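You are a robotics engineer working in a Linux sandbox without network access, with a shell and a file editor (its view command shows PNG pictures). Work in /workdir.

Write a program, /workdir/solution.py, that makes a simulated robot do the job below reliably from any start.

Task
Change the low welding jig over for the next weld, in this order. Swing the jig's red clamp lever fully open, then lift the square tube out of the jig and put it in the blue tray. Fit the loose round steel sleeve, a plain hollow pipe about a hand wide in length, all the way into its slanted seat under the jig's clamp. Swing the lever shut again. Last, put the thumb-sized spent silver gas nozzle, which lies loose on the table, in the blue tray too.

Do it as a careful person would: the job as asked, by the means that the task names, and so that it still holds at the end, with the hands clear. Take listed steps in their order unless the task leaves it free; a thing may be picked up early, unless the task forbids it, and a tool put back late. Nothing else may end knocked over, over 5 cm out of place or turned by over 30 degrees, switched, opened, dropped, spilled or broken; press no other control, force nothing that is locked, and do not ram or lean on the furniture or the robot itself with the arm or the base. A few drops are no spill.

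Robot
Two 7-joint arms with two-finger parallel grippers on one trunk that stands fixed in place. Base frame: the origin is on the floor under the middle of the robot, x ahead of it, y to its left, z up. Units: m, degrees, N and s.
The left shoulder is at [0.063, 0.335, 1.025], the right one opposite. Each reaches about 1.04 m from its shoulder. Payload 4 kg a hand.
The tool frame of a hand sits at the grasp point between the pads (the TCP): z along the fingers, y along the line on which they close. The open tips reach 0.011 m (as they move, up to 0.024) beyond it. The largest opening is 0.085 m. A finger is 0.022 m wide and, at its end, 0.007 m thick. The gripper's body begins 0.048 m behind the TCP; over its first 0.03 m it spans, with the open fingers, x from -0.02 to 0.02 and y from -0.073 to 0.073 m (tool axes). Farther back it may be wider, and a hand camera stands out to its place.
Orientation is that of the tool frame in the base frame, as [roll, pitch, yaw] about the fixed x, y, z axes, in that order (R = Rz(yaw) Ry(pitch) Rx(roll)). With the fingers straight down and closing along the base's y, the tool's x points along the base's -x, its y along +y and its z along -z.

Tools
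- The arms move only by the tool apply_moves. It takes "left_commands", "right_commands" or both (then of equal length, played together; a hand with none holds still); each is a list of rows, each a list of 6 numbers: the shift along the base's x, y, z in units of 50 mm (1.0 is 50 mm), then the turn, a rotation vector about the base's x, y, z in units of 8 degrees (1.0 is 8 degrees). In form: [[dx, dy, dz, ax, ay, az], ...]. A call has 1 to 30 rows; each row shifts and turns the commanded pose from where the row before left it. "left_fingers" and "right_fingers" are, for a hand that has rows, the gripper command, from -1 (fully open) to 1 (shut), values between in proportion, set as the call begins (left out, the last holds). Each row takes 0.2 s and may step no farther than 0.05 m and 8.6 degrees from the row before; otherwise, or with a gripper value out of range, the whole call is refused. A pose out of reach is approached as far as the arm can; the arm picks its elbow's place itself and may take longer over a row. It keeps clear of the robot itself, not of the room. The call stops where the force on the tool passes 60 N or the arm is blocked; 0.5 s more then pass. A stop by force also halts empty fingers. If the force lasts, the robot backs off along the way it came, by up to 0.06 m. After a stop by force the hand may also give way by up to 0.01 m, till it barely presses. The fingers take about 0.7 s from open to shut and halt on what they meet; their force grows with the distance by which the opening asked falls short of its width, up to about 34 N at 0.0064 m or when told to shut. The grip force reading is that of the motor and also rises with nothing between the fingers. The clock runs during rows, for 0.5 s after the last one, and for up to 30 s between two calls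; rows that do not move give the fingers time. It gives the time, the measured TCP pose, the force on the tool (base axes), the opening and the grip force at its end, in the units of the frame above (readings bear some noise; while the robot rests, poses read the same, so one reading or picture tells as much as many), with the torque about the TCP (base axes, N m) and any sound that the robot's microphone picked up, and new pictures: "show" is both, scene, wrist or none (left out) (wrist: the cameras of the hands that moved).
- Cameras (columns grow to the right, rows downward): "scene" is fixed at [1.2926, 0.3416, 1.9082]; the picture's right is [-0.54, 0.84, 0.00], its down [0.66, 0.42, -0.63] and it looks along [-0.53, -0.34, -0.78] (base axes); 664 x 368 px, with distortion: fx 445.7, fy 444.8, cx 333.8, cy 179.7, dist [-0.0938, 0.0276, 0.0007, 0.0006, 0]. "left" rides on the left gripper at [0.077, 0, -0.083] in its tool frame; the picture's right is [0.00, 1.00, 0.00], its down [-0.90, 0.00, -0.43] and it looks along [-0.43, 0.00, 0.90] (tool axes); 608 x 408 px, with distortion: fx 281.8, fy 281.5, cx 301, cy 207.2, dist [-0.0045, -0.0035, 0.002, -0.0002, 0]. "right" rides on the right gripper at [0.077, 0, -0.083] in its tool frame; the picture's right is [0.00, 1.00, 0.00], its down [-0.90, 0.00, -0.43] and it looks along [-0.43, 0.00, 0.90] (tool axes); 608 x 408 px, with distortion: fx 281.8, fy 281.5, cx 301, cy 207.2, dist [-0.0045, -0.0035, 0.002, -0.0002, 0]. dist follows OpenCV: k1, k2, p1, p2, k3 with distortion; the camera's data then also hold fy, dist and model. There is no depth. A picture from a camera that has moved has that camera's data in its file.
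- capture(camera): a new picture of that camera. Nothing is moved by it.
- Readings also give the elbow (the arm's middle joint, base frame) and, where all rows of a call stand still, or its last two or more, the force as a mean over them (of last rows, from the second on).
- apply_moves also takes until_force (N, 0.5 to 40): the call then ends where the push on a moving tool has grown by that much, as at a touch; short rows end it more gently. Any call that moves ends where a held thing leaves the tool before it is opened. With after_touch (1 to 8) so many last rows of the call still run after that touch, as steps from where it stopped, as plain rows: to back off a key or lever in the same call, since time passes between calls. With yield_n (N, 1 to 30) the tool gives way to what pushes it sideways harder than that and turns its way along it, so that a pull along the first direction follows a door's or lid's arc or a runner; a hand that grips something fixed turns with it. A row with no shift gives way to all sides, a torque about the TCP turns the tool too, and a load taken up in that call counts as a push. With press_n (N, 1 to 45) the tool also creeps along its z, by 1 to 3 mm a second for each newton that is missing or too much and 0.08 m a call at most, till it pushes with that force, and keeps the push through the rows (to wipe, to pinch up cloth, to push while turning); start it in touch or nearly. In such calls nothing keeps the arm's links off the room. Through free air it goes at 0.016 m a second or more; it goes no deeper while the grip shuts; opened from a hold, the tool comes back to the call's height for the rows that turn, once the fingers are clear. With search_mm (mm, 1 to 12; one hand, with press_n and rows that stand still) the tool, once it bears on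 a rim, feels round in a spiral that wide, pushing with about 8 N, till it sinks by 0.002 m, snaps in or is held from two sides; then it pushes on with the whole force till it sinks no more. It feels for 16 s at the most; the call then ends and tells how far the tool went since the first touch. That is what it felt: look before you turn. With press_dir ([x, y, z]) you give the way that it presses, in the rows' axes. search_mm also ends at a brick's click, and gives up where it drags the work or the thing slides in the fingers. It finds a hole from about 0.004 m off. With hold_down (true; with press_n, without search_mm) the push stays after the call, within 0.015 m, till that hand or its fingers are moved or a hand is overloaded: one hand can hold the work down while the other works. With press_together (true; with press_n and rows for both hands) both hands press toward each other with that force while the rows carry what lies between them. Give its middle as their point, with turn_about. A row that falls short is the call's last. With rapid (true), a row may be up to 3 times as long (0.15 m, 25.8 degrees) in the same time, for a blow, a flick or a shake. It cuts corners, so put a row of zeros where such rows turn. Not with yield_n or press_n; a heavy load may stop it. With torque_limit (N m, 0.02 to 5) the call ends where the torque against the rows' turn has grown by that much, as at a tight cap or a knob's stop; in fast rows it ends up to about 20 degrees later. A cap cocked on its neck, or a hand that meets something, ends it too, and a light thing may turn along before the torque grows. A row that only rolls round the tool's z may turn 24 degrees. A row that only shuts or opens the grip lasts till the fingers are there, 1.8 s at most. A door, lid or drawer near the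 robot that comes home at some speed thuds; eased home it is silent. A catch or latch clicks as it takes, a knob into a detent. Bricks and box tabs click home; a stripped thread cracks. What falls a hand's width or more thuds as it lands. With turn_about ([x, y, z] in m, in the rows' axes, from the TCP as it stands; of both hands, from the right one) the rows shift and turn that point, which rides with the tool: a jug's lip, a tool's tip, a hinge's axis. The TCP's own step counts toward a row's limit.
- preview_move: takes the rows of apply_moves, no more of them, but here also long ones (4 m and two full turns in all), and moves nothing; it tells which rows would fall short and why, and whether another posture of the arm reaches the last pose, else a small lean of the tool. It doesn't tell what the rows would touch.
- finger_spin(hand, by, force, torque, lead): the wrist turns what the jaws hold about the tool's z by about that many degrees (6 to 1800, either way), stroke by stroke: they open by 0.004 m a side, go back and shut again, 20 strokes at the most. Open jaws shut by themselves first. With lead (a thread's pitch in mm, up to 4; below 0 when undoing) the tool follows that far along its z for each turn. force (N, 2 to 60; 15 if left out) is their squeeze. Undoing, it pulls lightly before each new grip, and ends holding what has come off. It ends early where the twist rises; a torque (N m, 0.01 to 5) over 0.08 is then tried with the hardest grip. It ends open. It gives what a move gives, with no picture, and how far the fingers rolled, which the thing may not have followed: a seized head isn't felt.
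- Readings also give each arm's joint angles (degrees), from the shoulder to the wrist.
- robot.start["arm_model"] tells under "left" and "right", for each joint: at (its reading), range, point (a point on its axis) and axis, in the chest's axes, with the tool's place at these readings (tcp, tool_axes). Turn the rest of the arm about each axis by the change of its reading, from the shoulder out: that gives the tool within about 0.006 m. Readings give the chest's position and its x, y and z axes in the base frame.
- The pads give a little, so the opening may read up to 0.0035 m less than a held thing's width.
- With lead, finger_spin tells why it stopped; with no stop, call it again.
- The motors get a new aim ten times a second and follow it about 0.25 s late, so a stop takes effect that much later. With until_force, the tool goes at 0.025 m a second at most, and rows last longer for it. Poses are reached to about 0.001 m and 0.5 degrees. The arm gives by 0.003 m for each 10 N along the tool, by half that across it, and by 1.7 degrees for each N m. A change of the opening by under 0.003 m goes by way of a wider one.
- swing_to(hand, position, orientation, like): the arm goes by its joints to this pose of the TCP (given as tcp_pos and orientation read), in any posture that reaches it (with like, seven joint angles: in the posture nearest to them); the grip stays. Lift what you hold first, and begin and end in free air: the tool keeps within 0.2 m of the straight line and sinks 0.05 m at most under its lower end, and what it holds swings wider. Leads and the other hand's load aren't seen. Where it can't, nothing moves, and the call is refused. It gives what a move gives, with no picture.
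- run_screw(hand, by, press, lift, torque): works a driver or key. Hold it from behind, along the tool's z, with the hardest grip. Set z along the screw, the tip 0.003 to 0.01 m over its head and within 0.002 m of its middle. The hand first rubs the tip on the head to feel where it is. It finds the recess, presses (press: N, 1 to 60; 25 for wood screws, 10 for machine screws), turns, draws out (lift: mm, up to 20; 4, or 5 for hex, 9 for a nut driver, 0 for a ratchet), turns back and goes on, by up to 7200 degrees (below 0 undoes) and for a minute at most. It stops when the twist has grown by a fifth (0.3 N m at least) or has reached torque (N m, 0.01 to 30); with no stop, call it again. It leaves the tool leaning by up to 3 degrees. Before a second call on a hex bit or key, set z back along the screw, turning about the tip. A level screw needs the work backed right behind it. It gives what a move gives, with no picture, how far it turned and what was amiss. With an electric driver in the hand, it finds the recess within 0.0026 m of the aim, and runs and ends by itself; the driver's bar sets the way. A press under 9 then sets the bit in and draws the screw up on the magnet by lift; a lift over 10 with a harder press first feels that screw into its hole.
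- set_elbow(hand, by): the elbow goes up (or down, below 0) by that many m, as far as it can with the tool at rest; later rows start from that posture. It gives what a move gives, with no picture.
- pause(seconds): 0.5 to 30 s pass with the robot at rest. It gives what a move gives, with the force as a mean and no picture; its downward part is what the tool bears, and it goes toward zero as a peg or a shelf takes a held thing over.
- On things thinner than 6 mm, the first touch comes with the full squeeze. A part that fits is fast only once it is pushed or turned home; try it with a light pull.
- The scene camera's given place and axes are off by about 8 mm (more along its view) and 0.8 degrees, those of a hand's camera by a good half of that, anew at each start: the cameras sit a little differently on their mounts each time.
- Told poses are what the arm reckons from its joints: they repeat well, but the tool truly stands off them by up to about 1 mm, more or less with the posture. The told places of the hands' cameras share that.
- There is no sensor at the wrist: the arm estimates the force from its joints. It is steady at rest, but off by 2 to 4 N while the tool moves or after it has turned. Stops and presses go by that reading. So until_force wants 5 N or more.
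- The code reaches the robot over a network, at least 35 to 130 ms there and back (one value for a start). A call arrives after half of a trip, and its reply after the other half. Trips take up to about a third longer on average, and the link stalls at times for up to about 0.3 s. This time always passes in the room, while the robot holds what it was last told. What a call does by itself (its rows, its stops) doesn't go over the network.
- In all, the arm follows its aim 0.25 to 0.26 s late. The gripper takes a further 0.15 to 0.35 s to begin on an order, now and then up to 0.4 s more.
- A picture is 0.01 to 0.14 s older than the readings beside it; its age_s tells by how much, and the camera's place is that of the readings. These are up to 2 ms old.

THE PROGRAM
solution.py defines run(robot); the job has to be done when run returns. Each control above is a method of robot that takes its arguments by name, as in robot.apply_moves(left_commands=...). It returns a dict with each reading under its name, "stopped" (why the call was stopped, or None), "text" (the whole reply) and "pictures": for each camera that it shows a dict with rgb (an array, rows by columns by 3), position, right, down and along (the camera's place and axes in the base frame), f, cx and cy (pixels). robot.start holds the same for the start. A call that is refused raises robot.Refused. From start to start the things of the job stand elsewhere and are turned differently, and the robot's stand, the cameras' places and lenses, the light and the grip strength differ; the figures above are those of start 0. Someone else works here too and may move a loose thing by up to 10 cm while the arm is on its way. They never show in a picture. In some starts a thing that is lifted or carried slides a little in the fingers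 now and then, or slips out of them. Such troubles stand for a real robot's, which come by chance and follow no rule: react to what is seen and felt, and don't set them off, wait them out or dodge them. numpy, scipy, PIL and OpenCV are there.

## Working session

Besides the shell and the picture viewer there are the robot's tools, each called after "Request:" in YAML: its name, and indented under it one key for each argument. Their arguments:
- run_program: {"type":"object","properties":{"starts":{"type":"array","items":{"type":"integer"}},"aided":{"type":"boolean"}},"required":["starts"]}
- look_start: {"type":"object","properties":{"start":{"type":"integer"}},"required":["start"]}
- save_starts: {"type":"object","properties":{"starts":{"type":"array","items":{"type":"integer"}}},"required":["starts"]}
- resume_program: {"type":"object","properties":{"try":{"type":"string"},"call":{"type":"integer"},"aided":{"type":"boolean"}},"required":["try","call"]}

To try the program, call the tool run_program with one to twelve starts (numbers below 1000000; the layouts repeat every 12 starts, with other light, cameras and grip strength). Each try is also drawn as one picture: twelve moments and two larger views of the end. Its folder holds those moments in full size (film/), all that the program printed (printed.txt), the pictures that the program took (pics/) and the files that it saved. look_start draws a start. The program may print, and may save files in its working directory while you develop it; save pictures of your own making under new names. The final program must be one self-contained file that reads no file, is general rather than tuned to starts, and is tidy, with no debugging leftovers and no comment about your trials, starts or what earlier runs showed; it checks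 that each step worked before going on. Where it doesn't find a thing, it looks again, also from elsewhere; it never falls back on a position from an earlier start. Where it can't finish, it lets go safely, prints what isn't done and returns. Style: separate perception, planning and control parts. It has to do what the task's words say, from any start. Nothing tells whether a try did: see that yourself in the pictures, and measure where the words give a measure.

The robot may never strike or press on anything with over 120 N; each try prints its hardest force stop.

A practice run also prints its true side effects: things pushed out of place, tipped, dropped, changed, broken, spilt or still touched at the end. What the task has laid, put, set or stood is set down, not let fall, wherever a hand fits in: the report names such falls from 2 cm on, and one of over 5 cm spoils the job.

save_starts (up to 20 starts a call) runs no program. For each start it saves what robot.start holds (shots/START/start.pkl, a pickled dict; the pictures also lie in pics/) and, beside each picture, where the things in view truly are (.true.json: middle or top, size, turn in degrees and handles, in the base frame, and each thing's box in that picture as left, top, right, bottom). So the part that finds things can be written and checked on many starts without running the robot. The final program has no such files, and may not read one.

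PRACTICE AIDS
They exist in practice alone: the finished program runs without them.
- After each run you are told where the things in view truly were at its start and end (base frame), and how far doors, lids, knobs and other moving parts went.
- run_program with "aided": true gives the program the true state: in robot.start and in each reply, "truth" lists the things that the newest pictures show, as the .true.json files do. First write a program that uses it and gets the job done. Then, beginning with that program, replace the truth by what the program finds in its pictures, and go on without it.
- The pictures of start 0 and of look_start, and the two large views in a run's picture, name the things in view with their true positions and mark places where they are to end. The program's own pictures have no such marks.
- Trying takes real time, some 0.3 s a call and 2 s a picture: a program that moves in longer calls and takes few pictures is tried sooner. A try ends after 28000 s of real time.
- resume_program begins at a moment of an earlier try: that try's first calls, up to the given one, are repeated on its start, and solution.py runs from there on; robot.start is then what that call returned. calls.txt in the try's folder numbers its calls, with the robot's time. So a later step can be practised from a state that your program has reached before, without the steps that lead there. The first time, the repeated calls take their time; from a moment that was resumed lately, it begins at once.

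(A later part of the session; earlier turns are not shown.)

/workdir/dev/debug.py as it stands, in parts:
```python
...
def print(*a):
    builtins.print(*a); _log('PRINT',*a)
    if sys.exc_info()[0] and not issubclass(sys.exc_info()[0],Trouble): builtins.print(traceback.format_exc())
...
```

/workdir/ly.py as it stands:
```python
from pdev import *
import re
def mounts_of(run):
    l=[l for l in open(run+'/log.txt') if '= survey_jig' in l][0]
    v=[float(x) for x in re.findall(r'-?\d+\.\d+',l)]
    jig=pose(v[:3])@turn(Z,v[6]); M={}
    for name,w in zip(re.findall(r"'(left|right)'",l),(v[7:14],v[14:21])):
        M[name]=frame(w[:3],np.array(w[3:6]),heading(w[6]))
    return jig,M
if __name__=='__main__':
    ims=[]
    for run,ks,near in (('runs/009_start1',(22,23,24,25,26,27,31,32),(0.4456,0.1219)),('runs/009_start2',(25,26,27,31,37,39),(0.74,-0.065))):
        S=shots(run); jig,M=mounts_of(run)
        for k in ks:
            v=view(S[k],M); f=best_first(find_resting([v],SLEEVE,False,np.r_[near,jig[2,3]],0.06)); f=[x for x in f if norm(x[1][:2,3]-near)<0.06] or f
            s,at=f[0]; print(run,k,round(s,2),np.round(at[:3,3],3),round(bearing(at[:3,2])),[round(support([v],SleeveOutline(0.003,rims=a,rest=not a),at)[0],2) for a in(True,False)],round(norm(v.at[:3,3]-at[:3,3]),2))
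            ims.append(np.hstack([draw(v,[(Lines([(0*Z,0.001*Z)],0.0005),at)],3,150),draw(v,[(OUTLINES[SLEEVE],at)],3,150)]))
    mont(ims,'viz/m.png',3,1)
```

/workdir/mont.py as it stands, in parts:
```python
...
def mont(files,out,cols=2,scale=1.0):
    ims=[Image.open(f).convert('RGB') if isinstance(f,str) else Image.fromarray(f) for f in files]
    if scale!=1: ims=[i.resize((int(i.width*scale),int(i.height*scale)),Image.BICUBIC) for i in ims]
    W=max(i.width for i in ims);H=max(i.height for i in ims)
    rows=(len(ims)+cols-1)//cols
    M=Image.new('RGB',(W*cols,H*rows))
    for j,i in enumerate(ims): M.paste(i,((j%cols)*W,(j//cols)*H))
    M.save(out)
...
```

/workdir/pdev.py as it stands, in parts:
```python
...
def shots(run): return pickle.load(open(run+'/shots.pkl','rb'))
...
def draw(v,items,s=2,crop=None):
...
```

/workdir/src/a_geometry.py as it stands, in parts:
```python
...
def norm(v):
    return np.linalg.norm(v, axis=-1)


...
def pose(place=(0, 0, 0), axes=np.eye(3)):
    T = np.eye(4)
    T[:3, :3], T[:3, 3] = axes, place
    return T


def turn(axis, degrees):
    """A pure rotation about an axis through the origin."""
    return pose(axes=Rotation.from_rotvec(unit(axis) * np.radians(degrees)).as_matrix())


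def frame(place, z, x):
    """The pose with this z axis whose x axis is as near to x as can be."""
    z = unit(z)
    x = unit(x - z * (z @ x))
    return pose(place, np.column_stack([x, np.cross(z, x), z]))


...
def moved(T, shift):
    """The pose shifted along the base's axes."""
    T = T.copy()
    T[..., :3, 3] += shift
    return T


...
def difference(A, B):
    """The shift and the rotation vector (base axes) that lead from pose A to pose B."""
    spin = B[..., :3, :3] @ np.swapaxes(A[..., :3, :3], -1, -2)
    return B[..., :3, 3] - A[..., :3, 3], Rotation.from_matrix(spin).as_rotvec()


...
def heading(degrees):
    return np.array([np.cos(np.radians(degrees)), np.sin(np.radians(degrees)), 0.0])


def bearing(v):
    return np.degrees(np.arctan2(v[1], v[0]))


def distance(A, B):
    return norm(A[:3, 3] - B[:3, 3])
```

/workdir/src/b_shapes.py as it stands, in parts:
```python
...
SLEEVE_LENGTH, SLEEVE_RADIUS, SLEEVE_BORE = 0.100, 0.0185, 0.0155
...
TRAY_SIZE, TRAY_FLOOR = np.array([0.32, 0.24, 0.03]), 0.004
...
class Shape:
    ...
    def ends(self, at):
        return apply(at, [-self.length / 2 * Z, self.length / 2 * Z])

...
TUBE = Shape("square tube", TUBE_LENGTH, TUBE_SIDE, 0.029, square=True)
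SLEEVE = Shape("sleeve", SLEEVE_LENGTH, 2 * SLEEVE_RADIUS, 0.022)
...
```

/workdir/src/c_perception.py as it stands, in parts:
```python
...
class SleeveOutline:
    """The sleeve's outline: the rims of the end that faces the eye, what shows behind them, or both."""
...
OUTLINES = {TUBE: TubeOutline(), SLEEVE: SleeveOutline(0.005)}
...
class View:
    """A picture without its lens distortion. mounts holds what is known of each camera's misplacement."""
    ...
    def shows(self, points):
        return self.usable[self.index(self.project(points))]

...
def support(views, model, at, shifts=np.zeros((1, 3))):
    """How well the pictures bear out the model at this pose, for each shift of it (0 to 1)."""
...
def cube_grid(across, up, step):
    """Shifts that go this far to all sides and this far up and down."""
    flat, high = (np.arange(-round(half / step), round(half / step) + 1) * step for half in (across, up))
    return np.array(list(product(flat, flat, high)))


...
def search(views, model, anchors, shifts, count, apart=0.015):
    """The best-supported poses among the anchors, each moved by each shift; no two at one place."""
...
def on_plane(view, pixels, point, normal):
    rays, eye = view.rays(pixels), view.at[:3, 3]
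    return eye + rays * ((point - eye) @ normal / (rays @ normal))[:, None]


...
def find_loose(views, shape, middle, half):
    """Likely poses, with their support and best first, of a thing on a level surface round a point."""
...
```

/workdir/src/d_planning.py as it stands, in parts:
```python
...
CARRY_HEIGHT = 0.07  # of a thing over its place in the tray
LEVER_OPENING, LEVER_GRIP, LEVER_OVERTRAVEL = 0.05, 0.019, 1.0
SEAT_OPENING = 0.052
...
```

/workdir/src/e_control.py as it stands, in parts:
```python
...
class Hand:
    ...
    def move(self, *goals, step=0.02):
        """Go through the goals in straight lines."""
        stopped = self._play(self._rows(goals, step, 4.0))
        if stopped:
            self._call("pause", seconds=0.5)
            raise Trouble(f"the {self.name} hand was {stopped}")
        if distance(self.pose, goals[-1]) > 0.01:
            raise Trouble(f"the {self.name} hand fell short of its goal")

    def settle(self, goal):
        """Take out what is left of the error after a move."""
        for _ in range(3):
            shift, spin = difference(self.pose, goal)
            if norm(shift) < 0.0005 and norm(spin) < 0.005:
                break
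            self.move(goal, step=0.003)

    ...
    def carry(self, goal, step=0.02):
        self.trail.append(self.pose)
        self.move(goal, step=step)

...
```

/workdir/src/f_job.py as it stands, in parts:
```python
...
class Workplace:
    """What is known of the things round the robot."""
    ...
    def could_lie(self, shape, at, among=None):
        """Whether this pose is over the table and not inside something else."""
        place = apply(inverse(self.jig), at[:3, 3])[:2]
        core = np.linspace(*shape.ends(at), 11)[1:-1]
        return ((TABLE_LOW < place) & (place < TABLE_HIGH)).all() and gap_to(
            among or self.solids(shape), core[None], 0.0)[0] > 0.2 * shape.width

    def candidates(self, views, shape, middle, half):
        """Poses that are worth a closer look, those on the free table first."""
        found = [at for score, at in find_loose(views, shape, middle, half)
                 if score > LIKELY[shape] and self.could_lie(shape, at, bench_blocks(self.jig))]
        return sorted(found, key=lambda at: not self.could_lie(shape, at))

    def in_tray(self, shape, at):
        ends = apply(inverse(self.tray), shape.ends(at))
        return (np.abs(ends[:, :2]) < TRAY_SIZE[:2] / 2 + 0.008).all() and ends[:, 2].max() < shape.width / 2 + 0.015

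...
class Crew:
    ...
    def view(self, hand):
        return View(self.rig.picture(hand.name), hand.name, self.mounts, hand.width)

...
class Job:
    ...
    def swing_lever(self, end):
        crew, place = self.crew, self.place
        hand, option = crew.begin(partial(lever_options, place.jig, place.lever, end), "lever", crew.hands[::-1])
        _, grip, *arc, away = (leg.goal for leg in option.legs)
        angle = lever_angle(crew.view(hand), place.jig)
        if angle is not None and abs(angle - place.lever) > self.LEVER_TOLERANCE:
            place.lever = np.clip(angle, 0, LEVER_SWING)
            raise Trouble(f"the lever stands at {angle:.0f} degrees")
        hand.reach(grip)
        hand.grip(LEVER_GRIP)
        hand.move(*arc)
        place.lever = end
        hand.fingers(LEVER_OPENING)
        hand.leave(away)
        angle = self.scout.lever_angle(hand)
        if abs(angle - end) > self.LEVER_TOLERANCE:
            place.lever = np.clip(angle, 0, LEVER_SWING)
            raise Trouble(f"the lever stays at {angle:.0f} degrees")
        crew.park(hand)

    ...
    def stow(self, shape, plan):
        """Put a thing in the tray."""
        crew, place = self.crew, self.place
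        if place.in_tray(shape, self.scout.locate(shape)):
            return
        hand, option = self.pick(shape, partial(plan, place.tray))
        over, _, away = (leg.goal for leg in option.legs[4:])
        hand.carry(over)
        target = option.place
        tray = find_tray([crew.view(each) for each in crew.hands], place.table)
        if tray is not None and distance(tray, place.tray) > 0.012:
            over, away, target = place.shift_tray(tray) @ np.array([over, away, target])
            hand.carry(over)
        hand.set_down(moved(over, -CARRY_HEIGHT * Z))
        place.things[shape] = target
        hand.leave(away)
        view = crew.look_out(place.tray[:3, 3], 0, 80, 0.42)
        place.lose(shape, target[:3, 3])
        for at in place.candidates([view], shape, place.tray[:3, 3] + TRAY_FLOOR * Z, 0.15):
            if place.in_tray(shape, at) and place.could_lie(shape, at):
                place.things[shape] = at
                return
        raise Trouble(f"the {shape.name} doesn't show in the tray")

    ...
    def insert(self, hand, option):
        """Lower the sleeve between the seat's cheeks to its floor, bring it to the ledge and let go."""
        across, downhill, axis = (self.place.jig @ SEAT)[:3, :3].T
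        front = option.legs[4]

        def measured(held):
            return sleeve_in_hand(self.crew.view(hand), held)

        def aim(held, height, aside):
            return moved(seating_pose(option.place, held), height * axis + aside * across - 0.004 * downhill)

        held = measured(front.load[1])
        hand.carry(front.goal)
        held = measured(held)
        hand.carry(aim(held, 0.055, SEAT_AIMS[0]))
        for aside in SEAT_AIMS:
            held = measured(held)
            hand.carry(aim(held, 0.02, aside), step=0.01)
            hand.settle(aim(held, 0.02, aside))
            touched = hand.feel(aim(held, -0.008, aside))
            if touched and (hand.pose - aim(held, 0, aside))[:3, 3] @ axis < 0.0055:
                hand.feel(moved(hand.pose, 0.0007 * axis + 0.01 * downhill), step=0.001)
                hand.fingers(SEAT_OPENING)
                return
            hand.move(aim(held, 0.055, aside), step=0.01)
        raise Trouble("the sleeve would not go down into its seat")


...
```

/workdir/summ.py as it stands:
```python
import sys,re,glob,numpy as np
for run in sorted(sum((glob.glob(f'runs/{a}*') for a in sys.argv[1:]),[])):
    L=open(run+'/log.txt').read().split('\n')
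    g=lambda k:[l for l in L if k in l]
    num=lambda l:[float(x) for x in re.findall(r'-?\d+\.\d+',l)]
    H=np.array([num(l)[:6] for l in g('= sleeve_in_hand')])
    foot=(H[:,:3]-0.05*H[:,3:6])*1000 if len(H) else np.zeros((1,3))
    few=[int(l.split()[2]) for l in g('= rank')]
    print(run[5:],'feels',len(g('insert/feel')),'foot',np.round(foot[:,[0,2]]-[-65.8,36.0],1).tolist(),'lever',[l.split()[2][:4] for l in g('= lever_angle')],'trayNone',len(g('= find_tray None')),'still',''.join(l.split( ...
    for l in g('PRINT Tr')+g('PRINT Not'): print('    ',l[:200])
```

```bash
cd /workdir && python summ.py 010 | cut -c1-220 && python ins.py 010 && for r in 1008 681022; do echo == $r; grep "survey_jig\|^swing_lever/\(reach\|grip\|move\|fingers\|leave\)\|= lever_angle" runs/010_start$r/log.txt | cut -c1-210; done
```

```text
010_start1008 feels 2 foot [[2.5, 0.5], [2.2, 0.7], [2.8, 1.4]] lever ['-2.0', '52.4', '53.5', '-0.6'] trayNone 0 still TTTT pins 2 ref 0 minrank [62, 73, 85] noway 0 sd 2
010_start137010 feels 2 foot [[1.6, 0.3], [1.6, 0.4], [1.7, 0.2]] lever ['0.62', '55.1', '55.1', '0.96'] trayNone 0 still TTTT pins 2 ref 3 minrank [77, 93, 121] noway 0 sd 2
010_start15004 feels 2 foot [[1.5, -0.6], [1.2, -0.2], [1.8, 0.5]] lever ['0.19', '54.9', '54.8', '0.26'] trayNone 0 still TTTT pins 2 ref 1 minrank [43, 76, 98] noway 0 sd 2
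010_start2017 feels 2 foot [[1.3, 0.8], [1.4, 0.9], [1.8, 1.8]] lever ['0.64', '54.3', '54.2', '0.53'] trayNone 0 still TTTT pins 2 ref 0 minrank [60, 62, 73] noway 0 sd 2
010_start248011 feels 2 foot [[0.9, 0.6], [1.0, 0.6], [1.1, 0.8]] lever ['-0.3', '53.7', '53.8', '-0.1'] trayNone 0 still TTTT pins 2 ref 2 minrank [72, 77, 82] noway 0 sd 2
010_start26009 feels 2 foot [[1.2, -0.5], [-3.4, 3.4], [-3.2, 3.5]] lever ['-1.4', '53.9', '54.2', '-1.3'] trayNone 0 still TTTT pins 2 ref 2 minrank [77, 93, 128] noway 0 sd 2
010_start3026 feels 2 foot [[-0.2, -0.2], [0.0, -0.2], [0.4, 0.6]] lever ['-1.3', '54.3', '54.5', '-1.0'] trayNone 0 still TTTT pins 2 ref 2 minrank [74, 76, 85] noway 0 sd 2
010_start359012 feels 2 foot [[0.5, -0.5], [-0.5, -1.1], [0.0, -0.2]] lever ['-1.1', '53.7', '53.4', '-1.2'] trayNone 0 still TTTT pins 3 ref 1 minrank [21, 60, 73] noway 0 sd 2
     PRINT Trouble with 'put the square tube in the tray': the square tube doesn't show in the tray
010_start4035 feels 2 foot [[2.4, 1.4], [2.5, 1.2], [2.6, 1.1]] lever ['1.42', '54.6', '54.7', '1.34'] trayNone 0 still TTTT pins 2 ref 2 minrank [71, 85, 171] noway 0 sd 2
010_start470013 feels 2 foot [[1.8, 0.8], [1.6, 0.8], [1.7, 0.9]] lever ['0.09', '54.1', '53.9', '0.21'] trayNone 0 still TTTT pins 2 ref 3 minrank [77, 93, 120] noway 0 sd 2
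010_start681022 feels 2 foot [[2.0, 1.7], [2.1, 1.4], [2.4, 2.2]] lever ['2.68', '55.4', '55.1', '2.46'] trayNone 0 still TTTT pins 2 ref 1 minrank [72, 76, 127] noway 0 sd 3
010_start992015 feels 2 foot [[0.3, -0.2], [0.5, -0.6], [0.8, -0.9]] lever ['-1.2', '53.6', '54.0', '-1.5'] trayNone 0 still TTTT pins 2 ref 1 minrank [62, 85, 103] noway 0 sd 2
010_start1008 [-0.9  0.1 -0.1] [x-0.9 d-4.1 h+1.4 tilt-0.1,-0.1]
010_start137010 [ 0.3 -0.4  0. ] [x+0.1 d-3.2 h+2.2 tilt-0.1,-0.0]
010_start15004 [1.  0.3 0.5] [x+1.3 d-4.1 h+2.1 tilt-0.2,-0.1]
010_start2017 [-0.2 -0.2 -0.1] [x-0.1 d-4.5 h+1.1 tilt+0.1,+0.3]
010_start248011 [ 1.  -1.6  0.1] [x+0.8 d-5.8 h+0.9 tilt-0.1,+0.1]
010_start26009 [ 1.1 -0.7  1.2] [x+1.1 d-5.5 h+2.6 tilt-0.1,-0.1]
010_start3026 [ 0.2 -1.5  0.8] [x-0.4 d-6.1 h+1.9 tilt-0.4,+0.1]
010_start359012 [ 0.2 -1.2  0.3] [x-0.9 d-4.5 h+2.2 tilt+0.0,-0.2]
010_start4035 [ 0.2  0.8 -0.4] [x+0.3 d-2.7 h+1.8 tilt-0.3,-0.0]
010_start470013 [-0.4 -0.7  0.5] [x-0.8 d-5.7 h+1.5 tilt-0.1,+0.1]
010_start681022 [0.4 0.4 0.7] [x-0.6 d-4.7 h+2.2 tilt+0.2,+0.2]
010_start992015 [-0.6 -1.  -0.1] [x-0.8 d-6.1 h+1.8 tilt-0.1,+0.3]
== 1008
  = survey_jig ([[0.9351, -0.1719, 0.7049] z[0.0, 0.0, 1.0] yaw-0.1], {'right': '[[-0.0041, 0.0058, -0.0033] z[0.007, 0.001, 1.0] yaw0.3]', 'left': '[[-0.0041, 0.002, 0.0029] z[-0.001, 0.007, 1.0] yaw-0.2]'}) 4
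  = lever_angle -2.023 0.0s
swing_lever/reach/feel r t 122.6 [0.9309, -0.1722, 0.9625] [-60.3, -90.0, -119.7] F [-0.8, 0.9, -0.3] w 0.0499 q [20, 65, 9, 75, -22, -50, 6]  
swing_lever/reach/settle/move r t 123.4 [0.9311, -0.172, 0.9635] [122.1, -90.0, 57.5] F [-1.0, 0.1, 0.3] w 0.0504 q [21, 65, 9, 75, -22, -49, 6]  
swing_lever/reach/settle/move r t 124.2 [0.9319, -0.1712, 0.9626] [-59.8, -90.0, -120.1] F [-1.3, 0.8, 1.2] w 0.0504 q [20, 65, 9, 75, -22, -49, 6]  
swing_lever/reach/settle/move r t 124.9 [0.9304, -0.1723, 0.9634] [110.9, -90.0, 69.2] F [-0.8, 0.6, 0.7] w 0.0504 q [20, 65, 9, 76, -21, -50, 6]  
swing_lever/grip/fingers r t 127.0 [0.93, -0.1682, 0.9635] [-118.6, -89.9, -61.2] F [-0.6, 3.5, 0.5] w 0.0189 q [20, 65, 9, 76, -22, -50, 6]  
swing_lever/move r t 130.8 [0.9302, -0.222, 0.936] [-90.3, -34.9, -89.7] F [1.2, 7.5, 0.1] w 0.0189 q [4, 68, -13, 77, -10, -56, -38]  
swing_lever/fingers r t 132.8 [0.9302, -0.2218, 0.9361] [-90.3, -35.0, -89.6] F [2.6, 1.2, -1.6] w 0.0504 q [4, 68, -12, 77, -10, -56, -38]  
swing_lever/leave/move r t 134.8 [0.8521, -0.2357, 0.9311] [-90.1, -33.0, -90.5] F [2.3, 1.7, -1.2] w 0.0504 q [3, 63, -14, 95, -10, -70, -41]  
  = lever_angle 52.420 0.0s
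  = lever_angle 53.581 0.0s
swing_lever/reach/feel r t 275.6 [0.9311, -0.2265, 0.9346] [-90.0, -35.1, -90.1] F [-0.9, 1.3, 1.2] w 0.0504 q [13, 67, 4, 77, -14, -54, -51]  
swing_lever/reach/settle/move r t 276.4 [0.9303, -0.225, 0.9351] [-90.0, -35.1, -90.1] F [-1.5, 1.1, 0.2] w 0.0504 q [13, 67, 4, 78, -14, -54, -51]  
swing_lever/reach/settle/move r t 277.2 [0.9313, -0.2262, 0.935] [-90.3, -34.6, -89.9] F [-2.1, 0.4, -0.2] w 0.0504 q [13, 67, 4, 77, -14, -54, -51]  
swing_lever/reach/settle/move r t 277.9 [0.9312, -0.2259, 0.9347] [-90.0, -35.1, -90.1] F [-1.4, 0.7, 0.6] w 0.0504 q [13, 67, 4, 77, -14, -54, -51]  
swing_lever/grip/fingers r t 279.5 [0.9312, -0.2242, 0.9369] [-89.5, -35.1, -90.1] F [-3.0, 2.9, 3.3] w 0.0189 q [13, 67, 4, 77, -13, -55, -51]  
swing_lever/move r t 283.3 [0.9309, -0.1697, 0.966] [-8.3, -89.5, -171.8] F [-5.2, 2.5, 8.1] w 0.0191 q [30, 67, 27, 76, -24, -45, -8]  
swing_lever/fingers r t 285.1 [0.9309, -0.1694, 0.9659] [10.2, -89.7, 169.8] F [-3.5, -0.1, 5.1] w 0.0504 q [30, 67, 27, 76, -24, -45, -8]  
swing_lever/leave/move r t 287.2 [0.8513, -0.174, 0.9579] [91.4, -88.3, 88.2] F [-2.8, 0.1, 3.3] w 0.0504 q [34, 62, 27, 94, -24, -57, -10]  
  = lever_angle -0.613 0.0s
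== 681022
  = survey_jig ([[0.8364, -0.0716, 0.7057] z[0.0, 0.0, 1.0] yaw0.0], {'right': '[[-0.0021, 0.0021, 0.0059] z[-0.011, 0.009, 1.0] yaw-0.2]', 'left': '[[0.0042, -0.0028, -0.0066] z[0.005, -0.012, 1.0] yaw-0.1]'})
  = lever_angle 2.688 0.0s
swing_lever/reach/feel r t 124.3 [0.8329, -0.072, 0.9635] [-160.7, -90.0, -19.6] F [-1.0, -0.3, -0.5] w 0.0503 q [32, 60, 4, 88, -35, -61, 14]  
swing_lever/reach/settle/move r t 125.0 [0.8325, -0.0715, 0.9633] [-174.5, -90.0, -5.4] F [-0.9, -0.7, -0.2] w 0.0503 q [32, 60, 4, 88, -34, -61, 13]  
swing_lever/grip/fingers r t 126.6 [0.8324, -0.0748, 0.9636] [-131.6, -90.0, -48.6] F [-2.4, -2.6, 0.5] w 0.0187 q [32, 60, 4, 88, -34, -61, 13]  
swing_lever/move r t 130.4 [0.8324, -0.1287, 0.9362] [-89.4, -34.9, -90.6] F [-3.8, -7.5, 2.0] w 0.019 q [16, 64, -12, 92, -22, -72, -36]  
swing_lever/fingers r t 132.3 [0.8324, -0.1288, 0.9357] [-89.2, -34.9, -90.7] F [-1.7, -1.7, -0.7] w 0.0503 q [16, 64, -12, 92, -22, -72, -36]  
swing_lever/leave/move r t 134.3 [0.7521, -0.1206, 0.9341] [-90.5, -33.1, -89.4] F [-0.4, -1.1, 0.0] w 0.0503 q [18, 61, -15, 107, -25, -83, -40]  
  = lever_angle 55.441 0.0s
  = lever_angle 55.120 0.0s
swing_lever/reach/feel r t 286.9 [0.832, -0.126, 0.9352] [-90.0, -34.9, -90.0] F [-1.1, 2.0, 2.4] w 0.0503 q [29, 62, 9, 93, -28, -64, -51]  
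swing_lever/reach/settle/move r t 287.7 [0.833, -0.1254, 0.9351] [-89.7, -35.3, -90.2] F [-0.2, 1.5, 2.1] w 0.0503 q [29, 63, 9, 93, -28, -64, -51]  
swing_lever/reach/settle/move r t 288.4 [0.8321, -0.126, 0.9367] [-90.0, -34.9, -90.0] F [0.3, 2.1, 2.2] w 0.0503 q [29, 62, 9, 93, -28, -64, -51]  
swing_lever/reach/settle/move r t 289.2 [0.833, -0.1255, 0.9348] [-90.0, -34.9, -90.0] F [0.5, 1.4, 2.5] w 0.0503 q [29, 62, 9, 93, -28, -64, -51]  
swing_lever/grip/fingers r t 290.7 [0.8329, -0.1261, 0.934] [-90.5, -35.4, -89.7] F [1.6, -0.2, 3.0] w 0.0187 q [29, 62, 9, 93, -28, -64, -50]  
swing_lever/move r t 294.5 [0.833, -0.0744, 0.9606] [-167.1, -89.6, -13.3] F [1.4, -5.2, -2.4] w 0.0187 q [45, 63, 28, 89, -38, -51, -3]  
swing_lever/fingers r t 296.9 [0.833, -0.0744, 0.9606] [-160.5, -89.6, -19.9] F [0.6, 1.2, 3.0] w 0.0503 q [45, 63, 28, 89, -38, -51, -3]  
swing_lever/leave/move r t 298.8 [0.7512, -0.0656, 0.9683] [82.7, -88.4, 97.7] F [0.7, 2.0, 1.2] w 0.0503 q [52, 59, 28, 104, -40, -60, -4]  
  = lever_angle 2.465 0.0s
```

```bash
cd /workdir && cat > tr1.py <<'E'
from ly import *
g2=src('a','b','c','d','e','f'); globals().update({k:v for k,v in g2.items() if not k.startswith('__')})
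ims=[]
for run in ('runs/009_start4','runs/010_start359012'):
    S=shots(run); jig,M=mounts_of(run)
    l=[l for l in open(run+'/log.txt') if '= find_tray' in l][0]; v=[float(x) for x in re.findall(r'-?\d+\.\d+',l)]
    W=Workplace(); W.jig=jig; W.tray=pose(v[:3])@turn(Z,v[6])
    s=[s for s in S if s['tag']=='stow_tube/stow/look_out/look'][0]; vw=View(s['pic'],s['camera'],M,s['width'])
    f=find_loose([vw],TUBE,W.tray[:3,3]+TRAY_FLOOR*Z,0.15)
    for sc,at in f: print(round(sc,2),np.round(at[:3,3],3),round(bearing(at[:3,2])),W.in_tray(TUBE,at),W.could_lie(TUBE,at))
    print()
    ims.append(draw(vw,[(OUTLINES[TUBE],at) for _,at in f[:3]],1.5))
mont(ims,'viz/m.png',2,1)
E
python tr1.py
```

```text
0.54 [0.573 0.187 0.729] 82 False True
0.53 [0.573 0.187 0.729] 82 False True
0.53 [0.574 0.197 0.729] 82 False True
0.5 [0.565 0.131 0.729] 82 False True
0.44 [0.302 0.197 0.729] 82 False False
0.43 [0.299 0.175 0.729] 81 False False
0.41 [0.301 0.197 0.729] 82 False False
0.38 [0.309 0.254 0.729] 82 False True

0.55 [0.185 0.352 0.729] 90 False False
0.54 [0.185 0.344 0.729] 90 False False
0.53 [0.185 0.317 0.729] 90 False False
0.52 [0.185 0.289 0.729] 90 False False
0.45 [0.185 0.23  0.729] 90 False False
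0.44 [0.187 0.222 0.729] 92 False False
0.44 [0.187 0.408 0.729] 86 False False
0.37 [0.177 0.193 0.729] 85 False False
```

View /workdir/viz/m.png

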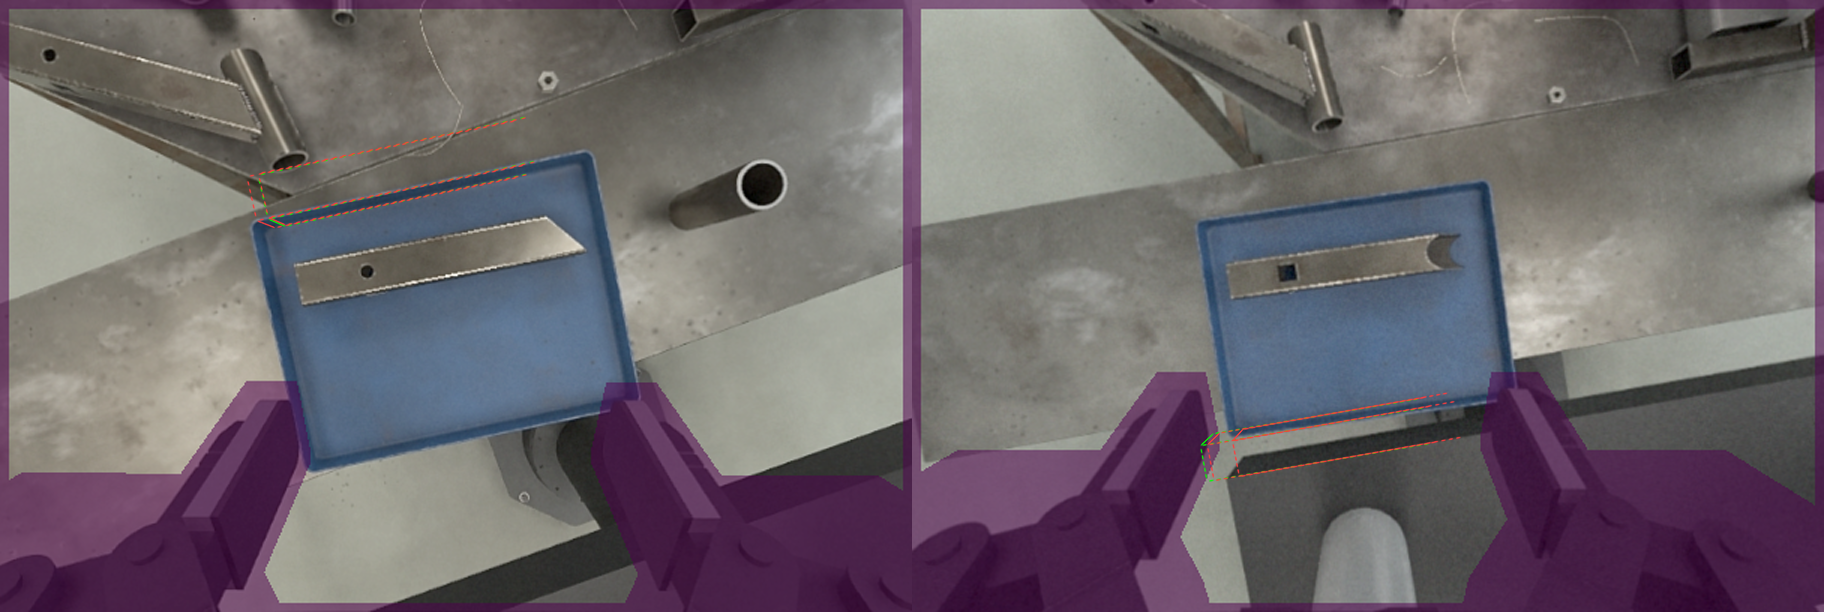

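```bash
cd /workdir && cat > lv.py <<'E'
import sys,re,glob,numpy as np
num=lambda l:[float(x) for x in re.findall(r'-?\d+\.\d+',l)]
for run in sorted(sum((glob.glob(f'runs/{a}*') for a in sys.argv[1:]),[])):
    L=[l for l in open(run+'/log.txt').read().split('\n') if ' t ' in l and 'q [' in l or 'lever_angle' in l and '=' in l]
    out=[];prev=None
    for l in L:
        if '= lever_angle' in l: out.append(f"a{num(l)[0]:.1f}" if 'None' not in l else 'aNone'); continue
        v=num(l)
        if '/grip/fingers' in l: out.append(l.split('/')[0][:7]+l.split()[1]+str(np.round((np.array(v[1:4])-prev[1:4])*1000).astype(int).tolist()).replace(' ',''))
        if l.startswith('swing_lever/move'): out.append('F%.0f'%np.linalg.norm(v[7:10]))
        prev=np.array(v)
    print(run[5:].replace('_start',' '),' '.join(out))
E
python lv.py 008 010
```

```text
008 21 a-0.5 swing_lr[0,0,0] F4 a54.1 stowl[0,0,0] fit_slel[0,0,0] a54.2 swing_lr[0,0,1] F1 a-0.5 stowl[0,0,0]
008 22 a-1.4 swing_lr[0,2,0] F7 a53.1 stowl[0,0,1] fit_slel[0,0,0] a53.4 swing_lr[-1,1,2] F4 a-1.1 stowl[0,0,0]
008 23 a-0.1 swing_lr[0,1,0] F5 a54.8 stowl[0,0,-1] fit_slel[0,0,0] a54.4 swing_lr[0,0,0] F4 a-0.3 stowl[0,0,0]
008 24 a-4.5 swing_lr[0,3,1] F7 a55.1 stowl[0,0,-1] fit_slel[0,0,0] a55.8 swing_lr[0,0,0] F5 a-3.7 stowl[0,0,1]
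008 25 a-1.1 swing_lr[0,1,0] F6 a53.6 stowl[0,0,0] fit_slel[0,0,1] a54.0 swing_lr[0,0,0] F5 a-1.0 stowl[0,0,1]
008 26 a0.2 swing_lr[0,0,1] F6 a54.4 stowl[0,0,1] fit_slel[0,0,0] a54.7 swing_lr[0,-1,-1] F6 a0.3 stowl[0,0,0]
008 27 a0.1 swing_lr[0,1,1] F5 a52.9 stowl[0,0,1] fit_slel[0,0,0] a53.0 swing_lr[0,1,1] F4 a0.2 stowl[0,0,0]
008 28 a-0.7 swing_lr[0,1,0] F5 a53.8 stowl[0,0,1] fit_slel[0,0,0] a53.4 swing_lr[0,0,1] F6 a-1.2 stowl[0,-1,1]
008 29 a-0.4 swing_lr[0,1,0] F4 a54.8 stowl[0,0,0] fit_slel[0,0,0] a55.1 swing_lr[-1,0,0] F5 a-0.4 stowl[0,0,0]
008 30 a0.3 swing_lr[0,0,0] F6 a55.0 stowl[0,0,1] fit_slel[0,0,0] a54.9 swing_lr[0,0,0] F6 a0.1 stowl[0,0,0]
008 31 a0.6 swing_lr[0,1,0] F5 a54.6 stowl[0,0,0] fit_slel[1,0,0] a54.7 swing_lr[0,1,1] F7 a0.8 stowl[0,0,0]
008 32 a0.1 swing_lr[0,0,0] F4 a54.2 stowl[0,0,0] fit_slel[0,0,0] a54.1 swing_lr[0,0,0] F5 a0.2 stowl[0,0,1]
010 1008 a-2.0 swing_lr[0,4,0] F8 a52.4 stow_tul[0,0,0] fit_slel[1,0,-1] a53.6 swing_lr[0,2,2] F10 a-0.6 stow_nol[0,0,0]
010 137010 a0.6 swing_lr[0,0,0] F3 a55.2 stow_tul[0,0,0] fit_slel[0,-1,0] a55.2 swing_lr[0,-1,0] F5 a1.0 stow_nol[1,0,1]
010 15004 a0.2 swing_lr[0,0,0] F3 a54.9 stow_tul[0,0,0] fit_slel[1,0,-1] a54.8 swing_lr[0,0,0] F7 a0.3 stow_nol[0,0,0]
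010 2017 a0.6 swing_lr[-1,0,0] F3 a54.4 stow_tul[0,0,0] fit_slel[0,-1,1] a54.3 swing_lr[0,0,0] F7 a0.5 stow_nol[0,0,2]
010 248011 a-0.4 swing_lr[0,0,0] F6 a53.8 stow_tul[0,0,0] fit_slel[0,0,0] a53.8 swing_lr[0,0,1] F4 a-0.1 stow_nol[0,0,0]
010 26009 a-1.4 swing_lr[0,1,0] F5 a54.0 stow_tul[0,0,1] fit_slel[0,0,0] a54.3 swing_lr[0,-1,0] F4 a-1.4 stow_nol[0,0,0]
010 3026 a-1.3 swing_lr[0,1,0] F3 a54.3 stow_tul[-1,0,0] fit_slel[0,0,0] a54.5 swing_lr[-1,1,1] F3 a-1.1 stow_nol[0,0,0]
010 359012 a-1.2 swing_lr[0,1,1] F5 a53.7 stow_tul[-1,0,0] fit_slel[0,0,0] a53.5 swing_lr[0,1,1] F6 a-1.2 stow_nol[0,0,1]
010 4035 a1.4 swing_lr[0,-1,0] F1 a54.7 stow_tul[0,0,0] fit_slel[0,0,0] a54.8 swing_lr[0,0,0] F4 a1.3 stow_nol[-1,-1,-1]
010 470013 a0.1 swing_lr[0,1,0] F5 a54.1 stow_tul[0,0,0] fit_slel[0,0,0] a54.0 swing_lr[0,0,0] F5 a0.2 stow_nol[0,0,0]
010 681022 a2.7 swing_lr[0,-3,0] F9 a55.4 stow_tul[0,0,0] fit_slel[0,0,0] a55.1 swing_lr[0,-1,-1] F6 a2.5 stow_nol[0,-1,0]
010 992015 a-1.3 swing_lr[0,1,0] F6 a53.7 stow_tul[0,0,0] fit_slel[0,0,0] a54.0 swing_lr[0,1,1] F2 a-1.5 stow_nol[0,0,0]
```

```bash
cd /workdir && python - <<'E'
p='src/f_job.py'; s=open(p).read()
s=s.replace("""        hand.move(*arc)
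""","""        hand.move(*moved(np.array(arc), difference(grip, hand.pose)[0]))    # the hand centres itself on the handle
""")
s=s.replace("""        for at in place.candidates([view], shape, place.tray[:3, 3] + TRAY_FLOOR * Z, 0.15):
""","""        play = (TRAY_SIZE[0] - shape.length) / 2 - 0.005
        for at in place.candidates([view], shape, target[:3, 3] - shape.width / 2 * Z, play):
""")
s=s.replace("aside * across - 0.004 * downhill)","aside * across - 0.006 * downhill)")
s=s.replace("""            hand.carry(aim(held, 0.02, aside), step=0.01)
            hand.settle(aim(held, 0.02, aside))
""","""            hand.carry(aim(held, 0.036, aside), step=0.01)
            hand.settle(aim(held, 0.036, aside))
""")
s=s.replace("0.0007 * axis + 0.01 * downhill","0.0007 * axis + 0.013 * downhill")
open(p,'w').write(s)
p='src/d_planning.py'; s=open(p).read()
s=s.replace("LEVER_OVERTRAVEL = 0.05, 0.019, 1.0","LEVER_OVERTRAVEL = 0.05, 0.019, 3.0")
open(p,'w').write(s)
p='src/e_control.py'; s=open(p).read()
s=s.replace("if distance(self.pose, goals[-1]) > 0.01:","if distance(self.pose, goals[-1]) > 0.015:")
open(p,'w').write(s)
E
cat > ly2.py <<'E'
from ly import *
import time
class Sheen:
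    def __init__(self,base,angles,step): self.base,self.angles,self.step=base,angles,step
    def outline(self,eye):
        p,d=self.base.outline(eye)
        n=int(SLEEVE_LENGTH*norm(eye[:2])/norm(eye)/self.step)+1
        q=np.array([SLEEVE_RADIUS*heading(bearing(eye)+a)+z*Z for a in self.angles for z in np.linspace(-0.043,0.043,n)])
        return np.r_[p,q],np.r_[d,np.tile(Z,(len(q),1))]
if __name__=='__main__':
  rims,rest=SleeveOutline(0.005,rest=False),SleeveOutline(0.005,rims=False)
  plain=SleeveOutline(0.005); sheen=Sheen(plain,(-45,-22,0,22,45),0.012)
  for run,ks,true in (('runs/009_start1',range(22,33),frame((0.4456,0.1205,0.7235),heading(71.5),Z)),('runs/009_start2',(25,26,27,28,31,33,34,37,39,40),frame((0.748,-0.065,0.725),heading(121),Z))):
    S=shots(run); jig,M=mounts_of(run)
    for k in ks:
        v=view(S[k],M); mid=on_plane(v,v.centre[None],jig[:3,3],Z)[0]
        row=f"{run[-1]} {k} seen {v.shows(np.linspace(*SLEEVE.ends(true),9)).mean():.1f} "
        for name,m in (('plain',plain),('sheen',sheen)):
            yaws=np.arange(0,180,4.5); cells=[mid+s for s in cube_grid(0.2,0,0.06)]
            an=[moved(frame(SLEEVE_RADIUS*Z,heading(a),Z),c) for c in cells for a in yaws]
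            f=[(support([v],m,at)[0],at) for at in search([v],m,an,cube_grid(0.03,0,0.0025),12)]
            good=[s for s,at in f if distance(at,true)<0.015]; bad=[s for s,at in f if distance(at,true)>0.05]
            row+=f"| {name} true {max(good+[0]):.2f} at-true {support([v],m,true,cube_grid(0.003,0.001,0.001)).max():.2f} false {np.round(bad[:3],2)} "
        print(row,flush=True)
E
timeout 560 python ly2.py
```

```text
1 22 seen 0.8 | plain true 0.00 at-true 0.37 false [0.29 0.34 0.31] | sheen true 0.38 at-true 0.36 false [0.34 0.3  0.31] 
1 23 seen 1.0 | plain true 0.41 at-true 0.45 false [0.52 0.36 0.33] | sheen true 0.42 at-true 0.45 false [0.31 0.3  0.3 ] 
1 24 seen 1.0 | plain true 0.36 at-true 0.39 false [0.35 0.41 0.35] | sheen true 0.39 at-true 0.41 false [0.25 0.3  0.3 ] 
1 25 seen 1.0 | plain true 0.41 at-true 0.47 false [0.47 0.46 0.4 ] | sheen true 0.44 at-true 0.49 false [0.37 0.4  0.35] 
1 26 seen 1.0 | plain true 0.35 at-true 0.36 false [0.34 0.38 0.35] | sheen true 0.38 at-true 0.39 false [0.32 0.3  0.3 ] 
1 27 seen 1.0 | plain true 0.60 at-true 0.62 false [0.38 0.37 0.39] | sheen true 0.53 at-true 0.54 false [0.33 0.31 0.3 ] 
1 28 seen 0.0 | plain true 0.00 at-true 0.00 false [0.39 0.39 0.38] | sheen true 0.00 at-true 0.00 false [0.37 0.33 0.25] 
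1 29 seen 0.0 | plain true 0.00 at-true 0.00 false [0.27 0.41 0.32] | sheen true 0.00 at-true 0.00 false [0.23 0.23 0.2 ] 
1 30 seen 0.0 | plain true 0.00 at-true 0.00 false [0.41 0.36 0.31] | sheen true 0.00 at-true 0.00 false [0.27 0.23 0.23] 
1 31 seen 1.0 | plain true 0.49 at-true 0.51 false [0.52 0.33 0.42] | sheen true 0.52 at-true 0.52 false [0.33 0.26 0.32] 
1 32 seen 1.0 | plain true 0.36 at-true 0.39 false [0.35 0.4  0.24] | sheen true 0.39 at-true 0.41 false [0.25 0.31 0.3 ] 
2 25 seen 0.4 | plain true 0.43 at-true 0.33 false [0.41 0.4  0.39] | sheen true 0.40 at-true 0.33 false [0.39 0.37 0.35] 
2 26 seen 1.0 | plain true 0.37 at-true 0.40 false [0.41 0.41 0.39] | sheen true 0.37 at-true 0.41 false [0.39 0.35 0.34] 
2 27 seen 0.7 | plain true 0.36 at-true 0.36 false [0.43 0.39 0.3 ] | sheen true 0.36 at-true 0.41 false [0.4  0.38 0.35] 
2 28 seen 0.0 | plain true 0.00 at-true 0.00 false [0.29 0.36 0.34] | sheen true 0.00 at-true 0.00 false [0.4  0.24 0.29] 
2 31 seen 1.0 | plain true 0.31 at-true 0.32 false [0.42 0.36 0.33] | sheen true 0.35 at-true 0.37 false [0.37 0.36 0.29] 
2 33 seen 0.0 | plain true 0.00 at-true 0.02 false [0.4  0.37 0.27] | sheen true 0.00 at-true 0.02 false [0.27 0.34 0.33] 
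2 34 seen 0.1 | plain true 0.00 at-true 0.29 false [0.41 0.4  0.39] | sheen true 0.00 at-true 0.21 false [0.37 0.29 0.28] 
2 37 seen 1.0 | plain true 0.00 at-true 0.54 false [0.41 0.36 0.32] | sheen true 0.00 at-true 0.50 false [0.36 0.33 0.23] 
2 39 seen 1.0 | plain true 0.43 at-true 0.44 false [0.43 0.42 0.4 ] | sheen true 0.43 at-true 0.42 false [0.37 0.27 0.32] 
2 40 seen 0.0 | plain true 0.00 at-true 0.00 false [0.36 0.33 0.32] | sheen true 0.00 at-true 0.00 false [0.34 0.27 0.25] 
```

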